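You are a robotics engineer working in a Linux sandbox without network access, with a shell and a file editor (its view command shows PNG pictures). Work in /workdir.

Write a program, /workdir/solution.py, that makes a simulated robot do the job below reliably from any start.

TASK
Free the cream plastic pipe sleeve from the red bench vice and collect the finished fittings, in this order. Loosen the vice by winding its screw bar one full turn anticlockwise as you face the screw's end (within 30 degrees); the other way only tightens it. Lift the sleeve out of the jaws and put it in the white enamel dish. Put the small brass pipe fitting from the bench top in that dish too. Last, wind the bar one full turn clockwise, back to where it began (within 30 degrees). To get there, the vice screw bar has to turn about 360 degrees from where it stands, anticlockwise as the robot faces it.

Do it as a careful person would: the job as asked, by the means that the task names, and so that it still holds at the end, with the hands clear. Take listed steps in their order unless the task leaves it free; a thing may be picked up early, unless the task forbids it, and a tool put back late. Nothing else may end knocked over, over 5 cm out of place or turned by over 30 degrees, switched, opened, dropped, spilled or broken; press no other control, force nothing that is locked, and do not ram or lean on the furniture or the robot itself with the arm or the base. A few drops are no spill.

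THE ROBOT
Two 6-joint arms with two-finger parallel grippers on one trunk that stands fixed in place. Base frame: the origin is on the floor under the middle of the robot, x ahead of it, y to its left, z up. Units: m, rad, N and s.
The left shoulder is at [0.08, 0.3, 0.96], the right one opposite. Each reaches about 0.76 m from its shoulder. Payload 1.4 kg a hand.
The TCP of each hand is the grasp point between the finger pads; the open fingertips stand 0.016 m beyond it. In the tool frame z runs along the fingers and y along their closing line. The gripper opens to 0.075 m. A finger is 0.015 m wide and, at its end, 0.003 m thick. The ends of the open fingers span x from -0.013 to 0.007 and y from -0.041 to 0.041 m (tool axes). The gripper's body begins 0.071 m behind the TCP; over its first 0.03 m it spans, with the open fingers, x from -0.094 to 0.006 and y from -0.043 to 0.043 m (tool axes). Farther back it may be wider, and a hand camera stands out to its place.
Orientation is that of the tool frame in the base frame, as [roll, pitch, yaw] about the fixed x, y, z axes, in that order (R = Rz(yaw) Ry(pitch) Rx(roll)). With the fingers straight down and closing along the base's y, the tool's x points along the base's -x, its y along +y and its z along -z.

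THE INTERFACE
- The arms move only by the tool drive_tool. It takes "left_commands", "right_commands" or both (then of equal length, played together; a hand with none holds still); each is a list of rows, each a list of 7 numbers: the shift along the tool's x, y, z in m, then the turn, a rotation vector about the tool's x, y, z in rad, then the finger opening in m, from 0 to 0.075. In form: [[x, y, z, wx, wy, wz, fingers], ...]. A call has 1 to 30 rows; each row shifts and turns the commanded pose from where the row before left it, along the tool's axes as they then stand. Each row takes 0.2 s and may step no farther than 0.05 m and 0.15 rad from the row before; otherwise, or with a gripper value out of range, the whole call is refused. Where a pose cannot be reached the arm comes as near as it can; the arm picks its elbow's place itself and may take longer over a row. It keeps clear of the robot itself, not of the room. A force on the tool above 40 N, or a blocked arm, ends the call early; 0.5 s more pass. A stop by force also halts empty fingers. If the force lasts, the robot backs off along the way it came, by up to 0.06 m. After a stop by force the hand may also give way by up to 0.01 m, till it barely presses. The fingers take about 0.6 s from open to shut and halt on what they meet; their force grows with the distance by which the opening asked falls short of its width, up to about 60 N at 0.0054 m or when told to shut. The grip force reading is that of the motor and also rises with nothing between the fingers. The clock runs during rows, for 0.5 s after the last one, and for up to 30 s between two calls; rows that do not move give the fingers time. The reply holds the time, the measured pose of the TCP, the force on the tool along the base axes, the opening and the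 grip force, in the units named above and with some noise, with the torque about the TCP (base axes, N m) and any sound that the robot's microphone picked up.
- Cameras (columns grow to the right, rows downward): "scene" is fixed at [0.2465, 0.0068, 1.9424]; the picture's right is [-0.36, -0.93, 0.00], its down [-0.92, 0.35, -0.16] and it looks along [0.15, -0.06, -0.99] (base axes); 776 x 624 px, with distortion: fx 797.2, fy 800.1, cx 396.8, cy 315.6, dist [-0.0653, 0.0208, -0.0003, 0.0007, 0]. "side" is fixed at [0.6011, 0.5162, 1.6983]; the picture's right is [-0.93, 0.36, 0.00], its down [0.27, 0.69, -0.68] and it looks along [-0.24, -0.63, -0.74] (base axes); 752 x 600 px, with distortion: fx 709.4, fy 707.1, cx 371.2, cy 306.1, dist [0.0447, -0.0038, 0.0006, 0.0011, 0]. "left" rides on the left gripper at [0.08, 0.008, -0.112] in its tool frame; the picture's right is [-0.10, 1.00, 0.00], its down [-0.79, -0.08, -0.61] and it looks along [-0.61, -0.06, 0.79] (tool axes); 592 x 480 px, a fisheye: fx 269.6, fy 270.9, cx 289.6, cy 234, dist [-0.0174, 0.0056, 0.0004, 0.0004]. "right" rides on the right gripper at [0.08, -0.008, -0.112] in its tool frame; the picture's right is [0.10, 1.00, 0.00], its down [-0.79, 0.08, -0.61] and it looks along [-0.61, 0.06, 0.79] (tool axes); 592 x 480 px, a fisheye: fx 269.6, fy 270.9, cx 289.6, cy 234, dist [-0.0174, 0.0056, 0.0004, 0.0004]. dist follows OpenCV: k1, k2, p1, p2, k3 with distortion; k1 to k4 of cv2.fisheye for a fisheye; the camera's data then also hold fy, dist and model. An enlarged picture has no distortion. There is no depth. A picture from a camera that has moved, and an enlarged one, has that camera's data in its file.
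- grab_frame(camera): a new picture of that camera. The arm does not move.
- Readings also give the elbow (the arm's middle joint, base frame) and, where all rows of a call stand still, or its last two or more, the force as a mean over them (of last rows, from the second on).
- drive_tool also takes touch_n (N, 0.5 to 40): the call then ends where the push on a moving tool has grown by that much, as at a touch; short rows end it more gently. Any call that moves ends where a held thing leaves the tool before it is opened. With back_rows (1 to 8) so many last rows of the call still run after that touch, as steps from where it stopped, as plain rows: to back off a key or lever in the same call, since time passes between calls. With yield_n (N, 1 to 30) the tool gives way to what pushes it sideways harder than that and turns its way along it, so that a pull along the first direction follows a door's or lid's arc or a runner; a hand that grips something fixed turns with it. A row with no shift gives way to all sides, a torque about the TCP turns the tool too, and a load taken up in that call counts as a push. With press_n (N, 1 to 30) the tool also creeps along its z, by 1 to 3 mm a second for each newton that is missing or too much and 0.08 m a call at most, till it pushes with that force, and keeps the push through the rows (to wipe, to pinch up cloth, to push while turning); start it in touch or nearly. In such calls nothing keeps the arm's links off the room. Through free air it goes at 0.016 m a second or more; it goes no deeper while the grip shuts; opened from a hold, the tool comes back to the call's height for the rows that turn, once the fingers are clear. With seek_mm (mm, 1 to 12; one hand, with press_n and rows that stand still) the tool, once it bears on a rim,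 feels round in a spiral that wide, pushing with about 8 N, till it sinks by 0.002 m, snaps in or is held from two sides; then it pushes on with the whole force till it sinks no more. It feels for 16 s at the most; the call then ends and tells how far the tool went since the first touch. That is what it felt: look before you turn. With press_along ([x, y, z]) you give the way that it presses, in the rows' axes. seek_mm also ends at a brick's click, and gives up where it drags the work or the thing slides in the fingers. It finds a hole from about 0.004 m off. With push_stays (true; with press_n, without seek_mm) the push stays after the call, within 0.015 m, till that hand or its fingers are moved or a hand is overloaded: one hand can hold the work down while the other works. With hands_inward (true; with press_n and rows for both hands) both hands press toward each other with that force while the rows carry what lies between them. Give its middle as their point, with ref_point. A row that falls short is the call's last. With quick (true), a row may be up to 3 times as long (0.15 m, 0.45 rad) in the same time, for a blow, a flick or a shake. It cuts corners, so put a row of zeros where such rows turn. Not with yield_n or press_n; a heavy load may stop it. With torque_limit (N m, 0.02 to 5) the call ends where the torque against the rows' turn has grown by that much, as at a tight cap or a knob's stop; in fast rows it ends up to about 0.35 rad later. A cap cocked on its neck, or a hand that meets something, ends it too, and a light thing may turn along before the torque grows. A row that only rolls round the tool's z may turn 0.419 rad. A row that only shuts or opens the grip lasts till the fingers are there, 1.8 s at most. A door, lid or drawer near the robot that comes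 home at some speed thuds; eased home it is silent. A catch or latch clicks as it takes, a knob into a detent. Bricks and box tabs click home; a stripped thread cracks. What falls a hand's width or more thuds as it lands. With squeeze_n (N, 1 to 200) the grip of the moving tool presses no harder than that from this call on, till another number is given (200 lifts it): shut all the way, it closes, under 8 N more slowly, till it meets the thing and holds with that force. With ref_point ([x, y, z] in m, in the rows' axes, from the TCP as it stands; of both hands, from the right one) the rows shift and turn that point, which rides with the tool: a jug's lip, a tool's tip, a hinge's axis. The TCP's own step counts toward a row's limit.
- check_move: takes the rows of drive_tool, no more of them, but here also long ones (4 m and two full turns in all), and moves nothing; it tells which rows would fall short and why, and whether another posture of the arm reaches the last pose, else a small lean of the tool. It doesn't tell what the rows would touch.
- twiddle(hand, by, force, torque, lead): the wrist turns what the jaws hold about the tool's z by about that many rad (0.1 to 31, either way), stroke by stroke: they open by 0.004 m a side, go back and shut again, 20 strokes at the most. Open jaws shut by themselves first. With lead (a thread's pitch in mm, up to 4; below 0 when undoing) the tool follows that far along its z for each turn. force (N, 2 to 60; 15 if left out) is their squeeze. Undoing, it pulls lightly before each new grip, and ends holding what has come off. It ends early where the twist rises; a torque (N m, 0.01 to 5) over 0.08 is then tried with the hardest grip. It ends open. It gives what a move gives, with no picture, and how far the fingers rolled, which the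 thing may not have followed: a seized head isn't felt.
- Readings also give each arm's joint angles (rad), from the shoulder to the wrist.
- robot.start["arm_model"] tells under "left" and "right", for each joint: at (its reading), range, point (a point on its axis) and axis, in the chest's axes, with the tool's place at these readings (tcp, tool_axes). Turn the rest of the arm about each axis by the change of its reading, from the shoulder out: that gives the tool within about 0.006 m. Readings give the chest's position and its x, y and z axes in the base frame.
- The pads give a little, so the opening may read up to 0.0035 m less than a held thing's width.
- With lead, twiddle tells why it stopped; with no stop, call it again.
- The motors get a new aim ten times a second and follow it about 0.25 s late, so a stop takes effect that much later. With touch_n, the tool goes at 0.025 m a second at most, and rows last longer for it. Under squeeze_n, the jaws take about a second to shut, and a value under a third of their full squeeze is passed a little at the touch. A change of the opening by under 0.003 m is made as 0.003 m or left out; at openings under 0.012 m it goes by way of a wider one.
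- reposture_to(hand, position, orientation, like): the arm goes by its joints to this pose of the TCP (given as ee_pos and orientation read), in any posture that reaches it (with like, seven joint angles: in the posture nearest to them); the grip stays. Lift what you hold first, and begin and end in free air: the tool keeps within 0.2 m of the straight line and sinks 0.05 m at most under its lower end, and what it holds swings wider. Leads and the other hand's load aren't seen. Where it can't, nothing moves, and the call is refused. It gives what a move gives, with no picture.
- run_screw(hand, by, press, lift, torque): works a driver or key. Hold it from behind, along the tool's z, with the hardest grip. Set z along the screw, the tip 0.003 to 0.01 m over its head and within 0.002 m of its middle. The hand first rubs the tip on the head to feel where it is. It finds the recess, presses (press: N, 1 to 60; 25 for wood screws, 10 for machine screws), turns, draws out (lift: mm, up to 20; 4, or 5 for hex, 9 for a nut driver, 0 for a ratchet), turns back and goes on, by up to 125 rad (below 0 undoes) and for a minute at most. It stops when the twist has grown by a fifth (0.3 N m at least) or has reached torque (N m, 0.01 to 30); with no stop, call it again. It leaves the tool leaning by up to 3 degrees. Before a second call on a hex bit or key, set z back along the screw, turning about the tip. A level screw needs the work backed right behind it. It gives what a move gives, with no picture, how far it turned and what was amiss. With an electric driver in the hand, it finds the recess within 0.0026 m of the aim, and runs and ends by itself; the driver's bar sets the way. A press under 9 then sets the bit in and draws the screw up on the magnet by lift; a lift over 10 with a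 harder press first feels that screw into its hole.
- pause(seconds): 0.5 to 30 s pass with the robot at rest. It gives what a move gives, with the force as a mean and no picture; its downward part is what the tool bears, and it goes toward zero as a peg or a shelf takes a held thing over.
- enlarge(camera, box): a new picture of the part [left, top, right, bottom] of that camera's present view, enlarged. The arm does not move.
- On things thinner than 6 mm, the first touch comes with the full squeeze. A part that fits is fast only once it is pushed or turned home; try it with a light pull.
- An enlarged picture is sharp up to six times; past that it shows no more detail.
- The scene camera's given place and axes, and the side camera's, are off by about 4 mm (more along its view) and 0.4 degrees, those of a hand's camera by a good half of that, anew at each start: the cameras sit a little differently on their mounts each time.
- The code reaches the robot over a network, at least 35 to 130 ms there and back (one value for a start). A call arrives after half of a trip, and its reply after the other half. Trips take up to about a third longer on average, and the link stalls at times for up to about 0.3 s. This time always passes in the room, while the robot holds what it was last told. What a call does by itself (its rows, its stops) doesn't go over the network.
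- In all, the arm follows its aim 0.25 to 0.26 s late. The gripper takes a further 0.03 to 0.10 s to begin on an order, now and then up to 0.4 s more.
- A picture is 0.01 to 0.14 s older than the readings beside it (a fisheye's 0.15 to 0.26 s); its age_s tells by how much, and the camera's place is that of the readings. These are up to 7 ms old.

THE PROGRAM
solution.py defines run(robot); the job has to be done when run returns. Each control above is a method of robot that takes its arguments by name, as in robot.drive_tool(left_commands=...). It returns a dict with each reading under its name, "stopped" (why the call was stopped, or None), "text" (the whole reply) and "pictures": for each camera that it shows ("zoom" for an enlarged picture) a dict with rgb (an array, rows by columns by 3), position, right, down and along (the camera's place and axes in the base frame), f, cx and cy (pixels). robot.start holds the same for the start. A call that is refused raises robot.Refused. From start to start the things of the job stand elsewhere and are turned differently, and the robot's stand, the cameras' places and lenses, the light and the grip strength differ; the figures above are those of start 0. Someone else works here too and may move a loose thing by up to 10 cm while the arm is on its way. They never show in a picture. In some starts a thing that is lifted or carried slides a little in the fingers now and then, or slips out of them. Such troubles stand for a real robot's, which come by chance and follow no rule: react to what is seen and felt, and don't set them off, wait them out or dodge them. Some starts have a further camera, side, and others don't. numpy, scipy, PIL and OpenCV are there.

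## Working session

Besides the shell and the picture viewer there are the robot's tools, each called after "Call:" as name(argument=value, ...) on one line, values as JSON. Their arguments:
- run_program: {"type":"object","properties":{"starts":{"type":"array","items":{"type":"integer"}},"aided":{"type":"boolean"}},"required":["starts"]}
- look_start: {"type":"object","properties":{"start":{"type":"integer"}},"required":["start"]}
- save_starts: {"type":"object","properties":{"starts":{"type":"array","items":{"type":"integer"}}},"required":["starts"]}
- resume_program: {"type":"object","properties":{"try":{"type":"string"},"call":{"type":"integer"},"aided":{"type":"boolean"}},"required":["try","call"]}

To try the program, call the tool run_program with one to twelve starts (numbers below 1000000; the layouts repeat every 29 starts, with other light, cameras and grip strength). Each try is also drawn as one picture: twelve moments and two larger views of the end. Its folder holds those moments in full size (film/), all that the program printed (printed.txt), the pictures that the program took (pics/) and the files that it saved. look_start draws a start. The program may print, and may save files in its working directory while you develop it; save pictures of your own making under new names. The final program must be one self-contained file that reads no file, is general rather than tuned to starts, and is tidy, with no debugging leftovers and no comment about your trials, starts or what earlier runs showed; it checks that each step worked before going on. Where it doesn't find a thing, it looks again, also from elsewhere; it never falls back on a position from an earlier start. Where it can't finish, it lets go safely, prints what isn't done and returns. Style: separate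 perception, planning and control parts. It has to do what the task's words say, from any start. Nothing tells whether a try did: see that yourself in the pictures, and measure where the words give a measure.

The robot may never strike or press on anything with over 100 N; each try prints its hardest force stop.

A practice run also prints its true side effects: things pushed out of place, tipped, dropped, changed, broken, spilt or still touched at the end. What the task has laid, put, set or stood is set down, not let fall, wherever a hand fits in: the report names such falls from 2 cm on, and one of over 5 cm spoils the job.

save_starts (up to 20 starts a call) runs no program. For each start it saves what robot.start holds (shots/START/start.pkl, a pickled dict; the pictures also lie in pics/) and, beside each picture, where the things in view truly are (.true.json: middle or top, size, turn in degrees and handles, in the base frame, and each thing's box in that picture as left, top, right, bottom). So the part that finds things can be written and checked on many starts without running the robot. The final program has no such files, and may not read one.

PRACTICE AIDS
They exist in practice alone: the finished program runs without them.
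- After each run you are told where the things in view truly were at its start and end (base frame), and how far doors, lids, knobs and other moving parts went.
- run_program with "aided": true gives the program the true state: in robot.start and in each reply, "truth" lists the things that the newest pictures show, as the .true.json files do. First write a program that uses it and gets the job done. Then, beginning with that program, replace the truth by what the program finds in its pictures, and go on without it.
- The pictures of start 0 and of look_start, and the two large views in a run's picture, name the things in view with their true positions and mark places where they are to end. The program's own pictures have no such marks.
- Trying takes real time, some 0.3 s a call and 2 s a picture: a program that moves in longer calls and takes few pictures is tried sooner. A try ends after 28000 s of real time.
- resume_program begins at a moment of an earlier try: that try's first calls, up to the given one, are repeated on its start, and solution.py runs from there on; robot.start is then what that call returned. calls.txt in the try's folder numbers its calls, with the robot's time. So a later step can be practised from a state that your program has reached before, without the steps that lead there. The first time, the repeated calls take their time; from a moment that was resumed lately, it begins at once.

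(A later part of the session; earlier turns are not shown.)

```bash
cd /workdir && ls && cat build.sh lg.sh && wc -l src/* && cat src/a_shapes.py
```

```text
build.sh
dev
lg.sh
mk.py
mont.py
pics
runs
shots
solution.py
src
start0
tab.py
v
#!/bin/bash
cd /workdir; cat src/a_shapes.py src/b_see.py src/d_plan.py src/e_control.py src/f_job.py > dev/sol.py
if [ "$1" = final ]; then cp dev/sol.py solution.py; else cat dev/sol.py src/z_debug.py > solution.py; fi
python3 -m pyflakes dev/sol.py 2>/dev/null; python3 -c "import ast;ast.parse(open('solution.py').read())"; wc -l dev/sol.py
#!/bin/bash
# usage: lg.sh run pattern
for d in /workdir/runs/$1*; do echo "-- $(basename $d)"; grep -E "$2" $d/log.txt | sed -E 's/ +/ /g; s/\[ /[/g' | cut -c1-${3:-170}; done
  405 src/a_shapes.py
  602 src/b_see.py
  328 src/d_plan.py
  112 src/e_control.py
  248 src/f_job.py
   74 src/z_debug.py
 1769 total
"""Loosen a bench vice, collect a pipe sleeve and a brass fitting in a dish, and close the vice.

Shapes      what the things and the hands look like.
Perception  lays those shapes on pictures. The overhead camera gives a map of the bench; a
            hand's camera then tells where that hand really is on the map.
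Planning    chooses winding strokes, grasps, set-downs and routes on the map.
Control     moves a hand by its readings.
Job         takes the steps in order and checks each of them.

Units are m, rad and N.
"""
from contextlib import suppress
from dataclasses import dataclass, field, replace
from functools import cached_property
from itertools import islice

import cv2
import numpy as np
from scipy import ndimage
from scipy.spatial import ConvexHull, cKDTree
from scipy.spatial.transform import Rotation

X, Y, Z = np.eye(3)
DEG = np.pi / 180


class Setback(Exception):
    """A step has not worked."""


# ======================================================================================
# Shapes
# ======================================================================================

def length(v):
    return np.sqrt(np.sum(np.square(v), axis=-1))


def unit(v):
    return v / np.maximum(length(v), 1e-12)[..., None]


def ramp(value, zero, one):
    return np.clip((value - zero) / (one - zero), 0, 1)


def rotation(vector):
    return Rotation.from_rotvec(vector).as_matrix()


def rotation_vector(matrix):
    return Rotation.from_matrix(matrix).as_rotvec()


def turn(axis, angle):
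    return rotation(np.multiply.outer(angle, axis))


def ring(centre, axis, radius, count=20):
    """Points of a circle about a unit axis."""
    first = unit(np.cross(axis, X if abs(axis[2]) > 0.9 else Z))
    return centre + radius * turn(axis, np.arange(count) * 2 * np.pi / count) @ first


def rod(centre, axis, span, radius, count=20):
    """Corner points of a cylinder."""
    return np.vstack([ring(centre + side * span / 2 * axis, axis, radius, count)
                      for side in (-1, 1)])


def prism(profile, half_width):
    """Corner points of an (x, z) profile drawn out along y."""
    return np.array([[x, y, z] for x, z in profile for y in (-half_width, half_width)])


def block(xs, zs, half_width):
    return prism([(x, z) for x in xs for z in zs], half_width)


def flattened(v, normal):
    """The direction of v within the plane that has this unit normal."""
    return unit(v - np.sum(v * normal, axis=-1, keepdims=True) * normal)


def balls_of(centres, radii):
    radii = np.broadcast_to(radii, centres.shape[:-1])
    return np.concatenate([centres, radii[..., None]], axis=-1)


@dataclass
class Pose:
    """One frame, or a row of frames along the first index."""
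    position: np.ndarray
    axes: np.ndarray

    def __getitem__(self, index):
        return Pose(self.position[index], self.axes[index])

    def moved(self, shift):
        return Pose(self.position + shift, self.axes)

    def outward(self, points):
        """From this pose's frame to the map."""
        origin = self.position if self.position.ndim == 1 else self.position[:, None]
        return np.asarray(points) @ np.swapaxes(self.axes, -1, -2) + origin

    def inward(self, points):
        """From the map to this pose's frame."""
        return (points - self.position) @ self.axes

    def motion_to(self, other):
        """The shift and the rotation vector, in the map's axes, that lead to another pose."""
        return np.append(other.position - self.position, rotation_vector(other.axes @ self.axes.T))

    def riding(self, rider, carrier):
        """Where a rider comes to be when its carrier is brought to this pose."""
        return Pose(self.outward(carrier.inward(rider.position)),
                    self.axes @ carrier.axes.T @ rider.axes)

    def after(self, motion):
        return Pose(self.position + motion[..., :3], rotation(motion[..., 3:]) @ self.axes)


@dataclass
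class Vice:
    """The frame lies in the middle of the bar as first found: x along the screw, z up."""
    frame: Pose
    first_angle: float = 0.0    # of the bar as first found, anticlockwise from level
    wound: float = 0.0          # anticlockwise turn of the screw since then

    PITCH = 0.006
    BAR_SPAN, BAR_RADIUS = 0.164, 0.005
    FOOT = -0.046               # level of the bench top
    JAW_TOP, THROAT = (0.091, 0, 0.0775), (0.091, 0, 0.020)     # top and floor of the gap
    BENCH_X, BENCH_Y = (0.095, 0.62), (-0.15, 0.90)    # working part of the bench top
    SLIDING_CASTINGS = (
        prism([(0.016, -0.016), (0.016, 0.022), (0.026, 0.050), (0.0385, 0.0775),
               (0.0636, 0.0775), (0.0636, -0.016)], 0.0367),
        block((0.0464, 0.065), (0.0512, 0.0775), 0.0702))
    FIXED_CASTINGS = (
        block((0.117, 0.1343), (0.0512, 0.0775), 0.0702),
        prism([(0.119, -0.035), (0.119, 0.0775), (0.1455, 0.0775), (0.157, 0.033),
               (0.157, -0.035)], 0.038),
        block((0.119, 0.2223), (-0.035, 0.021), 0.0398),
        np.array([[0.1648 + sx * (0.0458 + 0.019 * np.cos(a)),
                   sy * (0.0657 + 0.019 * np.sin(a)), z]
                  for sx in (-1, 1) for sy in (-1, 1) for z in (-0.046, -0.035)
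                  for a in np.linspace(0, np.pi / 2, 4)]))
    SLIDING_STEEL = (block((0.065, 0.071), (0.054, 0.0775), 0.0702),
                     rod(0.002 * X, X, 0.028, 0.0135, 12))
    FIXED_STEEL = (block((0.111, 0.117), (0.054, 0.0775), 0.0702),
                   block((0.058, 0.119), (-0.012, 0.020), 0.022))

    @property
    def bench_level(self):
        return self.frame.position[2] + self.FOOT

    @property
    def slide(self):
        """Frame of the sliding jaw and the screw."""
        return self.frame.moved(-self.PITCH * self.wound / (2 * np.pi) * self.frame.axes[:, 0])

    @property
    def bar_angle(self):
        return self.first_angle + self.wound

    def spoke(self, angle):
        """Direction from the hub, anticlockwise from the right as one faces the screw."""
        return turn(self.frame.axes[:, 0], -angle) @ -self.frame.axes[:, 1]

    def castings(self):
        return ([self.slide.outward(part) for part in self.SLIDING_CASTINGS]
                + [self.frame.outward(part) for part in self.FIXED_CASTINGS])

    def steelwork(self):
        return ([self.slide.outward(part) for part in self.SLIDING_STEEL]
                + [self.frame.outward(part) for part in self.FIXED_STEEL]
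                + [rod(self.slide.position, self.spoke(self.bar_angle), self.BAR_SPAN,
                       self.BAR_RADIUS + 0.001, 8)])

    def beyond_bench(self, points):
        """Level distance of points outside the bench's near edges; negative over the bench."""
        local = self.frame.inward(points)
        return np.maximum(self.BENCH_X[0] - local[..., 0], self.BENCH_Y[0] - local[..., 1])


@dataclass
class Dish:
    foot: np.ndarray

    RIM_RADIUS, RIM_HEIGHT = 0.0615, 0.036
    FLOOR_RADIUS, FLOOR_HEIGHT = 0.0415, 0.005

    def parts(self):
        return [np.vstack([ring(self.foot + self.RIM_HEIGHT * Z, Z, self.RIM_RADIUS, 36),
                           ring(self.foot, Z, self.FLOOR_RADIUS, 36)])]

    def off_centre(self, points):
        return length((points - self.foot)[..., :2])

    def gaps(self, points):
        """Distance of points from the floor and the wall."""
        out = self.off_centre(points) - self.FLOOR_RADIUS
        up = points[..., 2] - self.foot[2] - self.FLOOR_HEIGHT
        flare, rise = self.RIM_RADIUS - self.FLOOR_RADIUS, self.RIM_HEIGHT - self.FLOOR_HEIGHT
        share = np.clip((out * flare + up * rise) / (flare ** 2 + rise ** 2), 0, 1)
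        wall = np.hypot(out - share * flare, up - share * rise) - 0.002
        return np.where(out < 0, np.minimum(wall, up), wall)

    def holds(self, fitting):
        return (self.off_centre(fitting.centre) < self.RIM_RADIUS - 0.012
                and fitting.centre[2] < self.foot[2] + self.RIM_HEIGHT + 0.02)


@dataclass(frozen=True)
class Kind:
    name: str
    span: float
    body_radius: float
    collar_span: float
    radius: float       # of the collar round its middle
    hollow: bool
    squeeze: float


SLEEVE = Kind("sleeve", 0.045, 0.0200, 0.003, 0.0208, True, 20)
NIPPLE = Kind("brass fitting", 0.040, 0.0101, 0.007, 0.0131, False, 30)


@dataclass
class Fitting:
    kind: Kind
    centre: np.ndarray
    axis: np.ndarray

    def parts(self):
        kind = self.kind
        return [rod(self.centre, self.axis, kind.span, kind.body_radius),
                rod(self.centre, self.axis, kind.collar_span, kind.radius)]

    def skin(self):
        """Points on the rims of its ends and its collar."""
        kind = self.kind
        return np.vstack([rod(self.centre, self.axis, kind.span, kind.body_radius, 12),
                          ring(self.centre, self.axis, kind.radius, 12)])


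@dataclass
class Bench:
    """The map: the base frame as the overhead camera sees it."""
    vice: Vice
    dish: Dish = None
    fittings: dict = field(default_factory=dict)    # by kind
    bulbs: list = field(default_factory=list)       # middles of the globes of standing bulbs
    clutter: list = field(default_factory=list)     # points of the top that something else covers

    BULB_RADIUS, BULB_MIDDLE, CLUTTER_HEIGHT = 0.030, 0.077, 0.05

    def loose_things(self):
        return [thing for thing in (self.dish, *self.fittings.values()) if thing is not None]

    def middle_of(self, thing):
        return np.vstack(thing.castings() if thing is self.vice else thing.parts()).mean(axis=0)

    def in_dish(self, fitting):
        return self.dish is not None and self.dish.holds(fitting)


def gripper_balls(opening):
    """Balls (x, y, z, radius in the tool frame) that fill a gripper and its camera."""
    finger = [((0.004, -0.001), 0.013, 0.003), ((0.0035, -0.011), 0.003, 0.0035),
              ((0.002, -0.010, -0.021), -0.008, 0.005), ((0.0, -0.016, -0.031), -0.020, 0.0075),
              ((-0.003, -0.022, -0.042), -0.034, 0.010),
              ((-0.006, -0.030, -0.055, -0.080), -0.054, 0.013)]
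    balls = [(x, side * (opening / 2 + radius - 0.001), z, radius)
             for xs, z, radius in finger for x in xs for side in (-1, 1)]
    balls += [(x, y, -0.072, 0.014) for x in (-0.007, -0.044, -0.081) for y in (-0.032, 0, 0.032)]
    balls += [(-0.044, 0, z, 0.032) for z in (-0.105, -0.135, -0.166)]
    balls += [(x, 0, -0.117, 0.008) for x in (0.005, 0.03, 0.055)]
    balls += [(0.085, y, -0.117, 0.015) for y in (-0.008, 0.008)]
    return np.array(balls)


class Arm:
    """An arm on the map: a base turn, three pitch joints, a side swing and a roll.

    The tool is not quite where the motors read it. A Kalman filter learns the errors behind
    that: an offset of each joint, a shift of the arm on the map and a shift in the tool frame.
    """
    UPRIGHT = np.array([0, 0, 0, 0, np.pi / 2, 0])
    LEAST_BEND = 0.13       # of the elbow
    NO_ERRORS = np.zeros(12)
    USUAL_ERRORS = np.array([0.01, 0.01, 0.023, 0.05, 0.04, 0.035, *[0.007] * 3, *[0.0025] * 3])

    def __init__(self, start, side):
        model = start["arm_model"][side]
        chest = np.array(start["chest position"])
        used = length(np.array(model["axis"])) > 0.5
        self.axes = unit(np.array(model["axis"])[used])
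        self.pivots = np.array(model["point"])[used] + chest
        self.first_joints = np.array(model["at"])[used]
        self.low, self.high = np.array(model["range"])[used].T
        self.first_tool = Pose(model["tcp"] + chest,
                               rotation(rotation_vector(np.transpose(model["tool_axes"]))))

        # In the first posture, the joints' offsets turn the tool but hardly shift it.
        spread = np.eye(12)
        spread[6:9, :6] = np.cross(self.first_tool.position - self.pivots, self.axes).T
        spread *= self.USUAL_ERRORS
        self.errors = self.NO_ERRORS
        self.doubt = self.first_doubt = spread @ spread.T

        tool, pivots, axes = self.chain(self.UPRIGHT[None])
        self.senses = np.sign(np.sum(axes[0] * [Z, Y, Y, Y, X, Z], axis=1))
        self.base, self.shoulder, elbow, wrist, swing, roll = pivots[0]
        self.upper_arm, self.forearm = length(elbow - self.shoulder), length(wrist - elbow)
        self.crook = np.arctan2(*(wrist - elbow)[::2])
        self.wrist_link = swing[2] - wrist[2]
        self.tool_offset = tool.position[0] - [roll[0], roll[1], swing[2]]

    def chain(self, joints, errors=None):
        """For rows of joint readings: the tool, and a point and the axis of each joint."""
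        offsets, shift, tool_shift = np.split(self.errors if errors is None else errors, [6, 9])
        turned, origin, pivots, axes = np.tile(np.eye(3), (len(joints), 1, 1)), shift, [], []
        changes = joints + offsets - self.first_joints
        for axis, pivot, change in zip(self.axes, self.pivots, changes.T):
            pivots.append(turned @ pivot + origin)
            axes.append(turned @ axis)
            turned = turned @ turn(axis, change)
            origin = pivots[-1] - turned @ pivot
        tcp = turned @ self.first_tool.outward(tool_shift) + origin
        return (Pose(tcp, turned @ self.first_tool.axes),
                np.stack(pivots, axis=1), np.stack(axes, axis=1))

    def solve(self, poses, errors=None):
        """Joint readings for tool poses, and the room left to the joints' stops or full stretch.

        A pose that lies too far out is drawn back toward the shoulder.
        """
        offsets, shift, tool_shift = np.split(self.errors if errors is None else errors, [6, 9])
        wrist = poses.position - poses.axes @ (self.tool_offset + tool_shift) - shift - self.base
        heading = np.arctan2(wrist[..., 1], wrist[..., 0])
        axes = turn(Z, -heading) @ poses.axes
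        pitch = np.pi / 2 - np.arctan2(axes[..., 2, 2], axes[..., 0, 2])
        swing = -np.arcsin(np.clip(axes[..., 1, 2], -1, 1))
        rolled = turn(X, -swing) @ turn(Y, -pitch) @ axes
        roll = np.arctan2(rolled[..., 1, 0], rolled[..., 0, 0])

        ahead, _, above = self.shoulder - self.base
        out = length(wrist[..., :2]) - ahead - self.wrist_link * np.sin(pitch)
        up = wrist[..., 2] - above - self.wrist_link * np.cos(pitch)
        span, upper, fore = np.hypot(out, up), self.upper_arm, self.forearm
        least_bend = max(self.LEAST_BEND + self.senses[2] * offsets[2], 0.01)
        longest = np.sqrt(upper ** 2 + fore ** 2 + 2 * upper * fore * np.cos(least_bend))
        cosine = (np.minimum(span, longest) ** 2 - upper ** 2 - fore ** 2) / (2 * upper * fore)
        bend = np.arccos(np.clip(cosine, -1, 1))
        lean = np.arctan2(out, up) - np.arctan2(fore * np.sin(bend), upper + fore * np.cos(bend))
        elbow = bend - self.crook
        angles = np.stack([heading, lean, elbow, pitch - lean - elbow, swing, roll], axis=-1)
        joints = self.UPRIGHT + self.senses * angles - offsets
        return joints, np.minimum(self.room(joints), 10 * (longest - span))

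    def room(self, joints):
        return np.minimum(joints - self.low, self.high - joints).min(axis=-1)

    def readings_for(self, poses):
        """What the motors read at a row of poses, or as near to each as the arm can come."""
        joints = np.clip(self.solve(poses)[0], self.low + 0.01, self.high - 0.01)
        return self.chain(joints, self.NO_ERRORS)[0]

    def on_map(self, reading, errors=None):
        joints, _ = self.solve(reading[None], self.NO_ERRORS)
        as_read, mapped = (self.chain(joints, each)[0][0] for each in (self.NO_ERRORS, errors))
        return reading.after(as_read.motion_to(mapped))

    def slopes(self, reading):
        """How the tool shifts and turns with each of the errors."""
        tool = self.on_map(reading)
        return np.column_stack([tool.motion_to(self.on_map(reading, self.errors + nudge))
                                for nudge in 1e-5 * np.eye(12)]) / 1e-5

    def forget(self, share):
        self.doubt = (1 - share) * self.doubt + share * self.first_doubt

    def tool_doubt(self, reading):
        slopes = self.slopes(reading)
        return slopes @ self.doubt @ slopes.T

    def learn(self, reading, motion, doubt_left):
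        """Take in that the tool lies off by this motion."""
        doubt_before = self.tool_doubt(reading)
        gain = self.doubt @ self.slopes(reading).T @ np.linalg.inv(doubt_before)
        self.errors = self.errors + gain @ motion
        self.doubt = self.doubt - gain @ (doubt_before - doubt_left) @ gain.T

    def balls(self, joints, tool_balls):
        """For rows of joint angles: balls that fill the links and what rides on the tool."""
        tool, pivots, axes = self.chain(joints)
        shoulder, elbow, wrist = (pivots[:, i] for i in (1, 2, 3))
        knuckle = elbow + self.crook * np.cross(axes[:, 2], wrist - elbow)
        motor = tool.position - tool.axes @ self.tool_offset - 0.06 * axes[:, 4]
        links = np.hstack([np.linspace(shoulder, elbow, 7, axis=1)[:, 2:],
                           np.linspace(knuckle, wrist, 7, axis=1), motor[:, None]])
        return np.hstack([balls_of(links, 0.042),
                          balls_of(tool.outward(tool_balls[:, :3]), tool_balls[:, 3])])
```

```bash
cd /workdir && cat src/d_plan.py
```

```text
# ======================================================================================
# Planning
# ======================================================================================

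HOPELESS = 80       # a plan that costs more than this is not tried
STAND_OFF = 0.06    # length of the straight way to and from a grasp or a set-down
LENS = np.array([0.08, 0, -0.112])      # of the hand's camera, in the tool frame


def shortfall(value, wanted):
    """0 where the value is as wanted or more, 1 where it is zero, and more below that."""
    return np.maximum(1 - value / wanted, 0) ** 2


def strain(room):
    return 20 * shortfall(room, 0.08) + shortfall(room, 0.4)


def minimise(cost, low, high, crowd=200):
    """Random search that breeds from its best: the best parameters and their cost."""
    random = np.random.default_rng(0)
    low, high = np.array(low, float), np.array(high, float)
    pool = np.vstack([(low + high) / 2, random.uniform(low, high, (5 * crowd, len(low)))])
    costs = cost(pool)
    for spread in np.geomspace(0.2, 0.01, 14):
        best = np.argsort(costs)[:crowd // 8]
        steps = random.normal(size=(crowd, len(low))) * random.random((crowd, len(low))) ** 2
        fresh = np.clip(pool[random.choice(best, crowd)] + 2 * spread * (high - low) * steps,
                        low, high)
        pool, costs = np.vstack([pool[best], fresh]), np.append(costs[best], cost(fresh))
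    return pool[costs.argmin()], costs.min()


def attitude(heading, tilt, roll=0.0):
    """Tool axes with the fingers raised by tilt from straight down, toward this heading."""
    return turn(Z, heading) @ turn(Y, np.pi - tilt) @ turn(Z, roll)


def tool_balls(opening, load=None):
    """The gripper, padded the more the farther from the TCP, and a load in the tool frame."""
    balls = gripper_balls(opening)
    balls[:, 3] += 0.06 * length(balls[:, [0, 2]])
    return balls if load is None else np.vstack([balls, balls_of(load.skin(), 0)])


class Obstacles:
    """Everything that one arm has to keep clear of, save the kind of fitting that it is after."""
    SHELF_FRONT, SHELF_TOP, MAST_RADIUS = 0.19, 0.885, 0.07     # the robot's own trunk

    def __init__(self, bench, other_arm, after=None):
        self.bench = bench
        self.other_arm = other_arm[other_arm[:, 3] > 0.012]
        self.vice = self.solid(bench.vice.castings() + bench.vice.steelwork())
        self.loose, self.dished = [], []
        for fitting in bench.fittings.values():
            if fitting.kind is not after:
                group = self.dished if bench.in_dish(fitting) else self.loose
                group.append(self.solid(fitting.parts()))
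        self.clutter = cKDTree(np.reshape(bench.clutter, (-1, 3))[:, :2])

    @staticmethod
    def solid(parts):
        """A function that gives the distance of points from these convex parts."""
        planes = [np.unique(ConvexHull(part).equations.round(5), axis=0) for part in parts]
        low, high = np.vstack(parts).min(axis=0), np.vstack(parts).max(axis=0)

        def gaps(points):
            gap = length(points - np.clip(points, low, high))
            near = gap < 0.08
            close = points[near].T
            gap[near] = np.min([(p[:, :3] @ close + p[:, 3:]).max(axis=0) for p in planes], axis=0)
            return gap

        return gaps

    def crowding(self, balls):
        """For each row of balls, a cost that is about 10 where they touch something."""
        bench, points = self.bench, balls[..., :3]
        beyond, height = bench.vice.beyond_bench(points), points[..., 2] - bench.vice.bench_level

        def least(gaps):
            return (gaps - balls[..., 3]).min(axis=-1)

        cost = 10 * shortfall(least(np.maximum(beyond, height)), 0.003)
        shelf = np.maximum(points[..., 0] - self.SHELF_FRONT, points[..., 2] - self.SHELF_TOP)
        handles = np.maximum(beyond - 0.025, height + 0.1)
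        solids = [shelf, handles, length(points[..., :2]) - self.MAST_RADIUS, self.vice(points),
                  cKDTree(self.other_arm[:, :3]).query(points, distance_upper_bound=0.15)[0] - 0.07]
        solids += [gaps(points) for gaps in self.loose]
        if bench.dish is not None:
            solids.append(bench.dish.gaps(points))
        for gap in map(least, solids):
            cost += 8 * shortfall(gap, 0.004) + 2 * shortfall(gap, 0.015)
        for gaps in self.dished:
            cost += 2 * shortfall(least(gaps(points)), 0.008)
        for globe in bench.bulbs:
            gap = least(length(np.maximum(points - globe, [-np.inf, -np.inf, 0])))
            gap -= Bench.BULB_RADIUS
            cost += 20 * shortfall(gap, 0.012) + 4 * shortfall(gap, 0.04)
        across = self.clutter.query(points[..., :2], distance_upper_bound=0.08)[0]
        gap = least(np.maximum(across, height - Bench.CLUTTER_HEIGHT))
        return cost + 5 * shortfall(np.maximum(gap, -0.01), 0.025)


@dataclass
class Crank:
    """The hand holds one end of the bar, pointing a fixed way, and takes it over the top."""
    vice: Vice
    pointing: np.ndarray

    RADIUS, DEPTH, BACK, OPENING, SQUEEZE = 0.057, -0.002, 0.038, 0.042, 14
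    DIP = 14 * DEG      # how far below level a stroke may begin and end
    LAG = 5 * DEG       # by which the soft arm trails its aim

    def poses(self, angles, back=0.0):
        spokes = self.vice.spoke(angles)
        x = flattened(-spokes, self.pointing)
        z = np.broadcast_to(self.pointing, x.shape)
        return Pose(self.vice.slide.position + self.RADIUS * spokes + (self.DEPTH - back) * z,
                    np.stack([x, np.cross(z, x), z], axis=-1))

    def handy_end(self, goal):
        """The angle of that end of the bar which has the way over the top before it."""
        earliest = -np.sign(goal - self.vice.wound) * self.DIP
        return (self.vice.bar_angle - earliest) % np.pi + earliest

    def stroke(self, begin, goal):
        """The hand's way for up to half a turn toward the goal; it follows the screw in or out."""
        sweep = np.clip(goal - self.vice.wound, -np.pi, np.pi)
        end = np.clip(begin + sweep + np.sign(sweep) * self.LAG, -self.DIP, np.pi + self.DIP)
        angles = np.linspace(begin, end, 200)
        travel = -Vice.PITCH * (angles - begin) / (2 * np.pi)
        return self.poses(angles).moved(np.outer(travel, self.vice.frame.axes[:, 0]))

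    def angle_of(self, point):
        _, left, up = self.vice.frame.inward(point)
        return np.pi / 2 + np.arctan2(left, up)


def plan_crank(arm, obstacles, vice):
    """Point the fingers as nearly along the screw as the arm's joints allow."""
    angles = np.linspace(-Crank.DIP / 2, np.pi + Crank.DIP / 2, 13)
    plans = []
    for down in np.arange(0, 46, 3) * DEG:
        for aside in np.arange(-36, 37, 6) * DEG:
            crank = Crank(vice, vice.frame.axes @ turn(Z, aside) @ turn(Y, down) @ X)
            room = min(arm.solve(crank.poses(angles, back))[1].min() for back in (0, Crank.BACK))
            plans.append((strain(room) + (np.hypot(down, 1.5 * aside) / (20 * DEG)) ** 2, crank))
    cost, crank = min(plans, key=lambda plan: plan[0])
    joints, _ = arm.solve(crank.poses(angles, Crank.BACK))
    return cost + obstacles.crowding(arm.balls(joints, tool_balls(Crank.OPENING))).max(), crank


@dataclass
class Visit:
    """A pose of the hand, and the direction in which it leaves that pose."""
    pose: Pose
    away: np.ndarray

    def back(self, distance):
        return self.pose.moved(distance * self.away)

    def cost(self, arm, obstacles, balls):
        costs = []
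        for share in (0, 0.2, 0.5, 1):
            joints, room = arm.solve(self.back(share * STAND_OFF))
            padded = arm.balls(joints, balls) + [0, 0, 0, 0.012 * share]
            costs.append(strain(room) + obstacles.crowding(padded))
        flatness = (1 + self.pose.axes[..., 2, 2]) ** 2
        lens = self.pose.position + self.pose.axes @ LENS
        grazing = np.minimum(shortfall(lens[..., 2] - obstacles.bench.vice.bench_level, 0.05), 3)
        return np.max(costs, axis=0) + 0.2 * np.mean(costs, axis=0) + 4 * flatness + 4 * grazing


@dataclass
class Grasp:
    visit: Visit
    width: float
    opening: float
    load: Fitting       # in the tool frame


def plan_grasp(arm, obstacles, fitting, by_ends):
    """Take the fitting across its body, or by its ends."""
    kind = fitting.kind
    width = kind.span if by_ends else 2 * kind.radius
    opening = width + 0.026
    bearing = np.arctan2(*(fitting.centre - arm.base)[1::-1])

    def visits(choices):
        heading, tilt, roll, slant, depth, off_middle = choices.T
        axes = attitude(bearing + heading, tilt, roll)
        x, y, z = np.moveaxis(axes, -1, 0)
        held = fitting.centre + np.outer(off_middle, fitting.axis)
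        return Visit(Pose(held + 0.001 * x - depth[:, None] * z, axes),
                     flattened(Z - slant[:, None] * z, y))

    def cost(choices):
        visit = visits(choices)
        closing = visit.pose.axes[..., 1]
        along = np.clip(np.abs(closing @ fitting.axis), 0, 1)
        skew = np.arccos(along) if by_ends else np.arcsin(along)
        return (visit.cost(arm, obstacles, tool_balls(opening)) + 1.5 * by_ends
                + (skew / (8 * DEG)) ** 2 + (closing[:, 2] / 0.25) ** 2
                + ((choices[:, 4] + 0.002) / 0.008) ** 2 + (choices[:, 5] / 0.006) ** 2)

    aside = 0 if by_ends else 0.35 * kind.span
    choice, best = minimise(cost, [-1.6, 0, -2.4, 0.2, -0.006, -aside],
                            [1.6, 1.5, 2.4, 1.5, 0.009, aside])
    visit = visits(choice[None])
    pose = visit.pose[0]
    axis = Y if by_ends else flattened(fitting.axis @ pose.axes, Y)
    load = Fitting(kind, pose.inward(fitting.centre), axis)
    return best, Grasp(Visit(pose, visit.away[0]), width, opening, load)


def plan_set_down(arm, obstacles, grasp, floor, reach, dislike):
    """Set the load down within reach of this point of a floor; dislike rates the places."""
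    load = grasp.load
    balls = tool_balls(grasp.width + 0.012, load)
    bearing = np.arctan2(*(floor - arm.base)[1::-1])

    def visits(choices):
        heading, tilt, roll, slant = choices[:, :4].T
        axes = attitude(bearing + heading, tilt, roll)
        height = ((load.centre - load.skin()) @ axes[:, 2].T).max(axis=0)
        centres = floor + choices[:, 4:] + np.outer(height, Z)
        away = unit(Z - slant[:, None] * axes[..., 2])
        return Visit(Pose(centres - axes @ load.centre, axes), away), centres

    def cost(choices):
        visit, centres = visits(choices)
        fall = centres[:, 2] - floor[2] - load.kind.radius
        return visit.cost(arm, obstacles, balls) + dislike(centres) + (fall / 0.008) ** 2

    choice, best = minimise(cost, [-1.2, 0, -2.2, 0, -reach, -reach, 0.003],
                            [1.2, 1.5, 2.2, 1, reach, reach, 0.018])
    visit, centres = visits(choice[None])
    pose = visit.pose[0]
    return best, Visit(pose, visit.away[0]), Fitting(load.kind, centres[0], pose.axes @ load.axis)


def plan_into_dish(arm, obstacles, grasp, next_arm):
    """A fitting goes beyond the middle as seen from the arm, if any, that brings the next."""
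    floor = obstacles.bench.dish.foot + Dish.FLOOR_HEIGHT * Z
    favourite, leeway = floor, 0.025
    if next_arm is not None:
        favourite, leeway = floor + 0.02 * flattened(floor - next_arm.base, Z), 0.008
    return plan_set_down(arm, obstacles, grasp, floor, 0.03,
                         lambda centres: (length((centres - favourite)[:, :2]) / leeway) ** 2)


def plan_onto_bench(arm, obstacles, grasp, next_arm):
    """Set the load down on a free part of the bench top, from where the next arm can take it."""
    bench = obstacles.bench
    shunned = [bench.dish.foot, bench.middle_of(bench.vice), *bench.bulbs]

    def dislike(centres):
        return ((length((centres - next_arm.base)[:, :2]) / 0.5) ** 6
                + 20 * shortfall(-bench.vice.beyond_bench(centres), 0.08)
                + sum(30 * shortfall(length((centres - place)[:, :2]), 0.2) for place in shunned))

    return plan_set_down(arm, obstacles, grasp, bench.vice.frame.outward([0.2, 0.3, Vice.FOOT]),
                         0.25, dislike)


def plan_route(arm, obstacles, start, goal, opening, load=None):
    """A curve in the joints that keeps clear of things; a load stays low and over the bench."""
    ends = np.array([arm.solve(pose)[0] for pose in (start, goal)])
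    balls, vice = tool_balls(opening, load), obstacles.bench.vice

    def curves(bulges, count):
        t = (1 - np.cos(np.linspace(0, np.pi, count)))[:, None] / 2
        early, late = (np.pad(half, [(0, 0), (0, 2)])[:, None] for half in np.hsplit(bulges, 2))
        return (1 - t) * ends[0] + t * ends[1] + 4 * t * (1 - t) * ((1 - t) * early + t * late)

    def cost(bulges):
        joints = curves(bulges, 20)
        shape, rows = joints.shape[:2], joints.reshape(-1, 6)
        tool = arm.chain(rows)[0].position
        from_ends = np.minimum(length(tool - start.position), length(tool - goal.position))
        padded = arm.balls(rows, balls)
        padded[..., 3] += np.minimum(0.4 * from_ends, 0.02)[:, None]
        trouble = obstacles.crowding(padded) + 20 * shortfall(arm.room(rows), 0.05)
        if load is not None:
            trouble += (10 * np.maximum(tool[:, 2] - vice.bench_level, 0)
                        + 40 * np.maximum(vice.beyond_bench(tool) + 0.05, 0))
        return (trouble.reshape(shape).mean(axis=1)
                + 0.3 * length(np.diff(joints, axis=1)).sum(axis=1)
                + 2 * length(np.diff(tool.reshape(*shape, 3), axis=1)).sum(axis=1))

    bounds = np.tile([0.6, 0.9, 0.9, 0.9], 2)
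    bulge, _ = minimise(cost, -bounds, bounds, crowd=32)
    return arm.chain(np.clip(curves(bulge[None], 2000)[0], arm.low, arm.high))[0]


def plan_rest(arm, vice, eye):
    """A pose high by the shoulder in which the arm hides little of the bench from this eye."""
    headings = np.arange(-40, 41, 10) * DEG
    poses = Pose(arm.base + turn(Z, headings) @ [0.2, 0, 0.18], attitude(headings, 1.0))
    points = arm.balls(arm.solve(poses)[0], gripper_balls(0.05))[..., :3]
    shadows = eye + (points - eye) * (vice.bench_level - eye[2]) / (points[..., 2:] - eye[2])
    cover = shortfall(vice.beyond_bench(shadows).min(axis=1), 0.04)
    return poses[np.argmin(cover + np.abs(headings))]


def plan_lookout(arm, obstacles, point):
    """A pose well clear of things, from which the hand's camera sees a point past the fingers."""
    bearing = np.arctan2(*(point - arm.base)[1::-1])

    def poses(choices):
        heading, tilt, out, up = choices.T
        return Pose(arm.base + np.outer(out, turn(Z, bearing) @ X) + np.outer(up, Z),
                    attitude(bearing + heading, tilt))

    def cost(choices):
        pose = poses(choices)
        joints, room = arm.solve(pose)
        sight = point - pose.position - pose.axes @ LENS
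        askance = length(unit(sight) - pose.axes @ unit(Z - 0.35 * X))
        padded = arm.balls(joints, tool_balls(0.075)) + [0, 0, 0, 0.06]
        return (strain(room) + obstacles.crowding(padded) + (askance / 0.3) ** 2
                + ((length(sight) - 0.28) / 0.15) ** 2)

    choice, _ = minimise(cost, [-0.5, 0, 0.15, 0.15], [0.5, 1.5, 0.5, 0.35], crowd=64)
    return poses(choice[None])[0]
```

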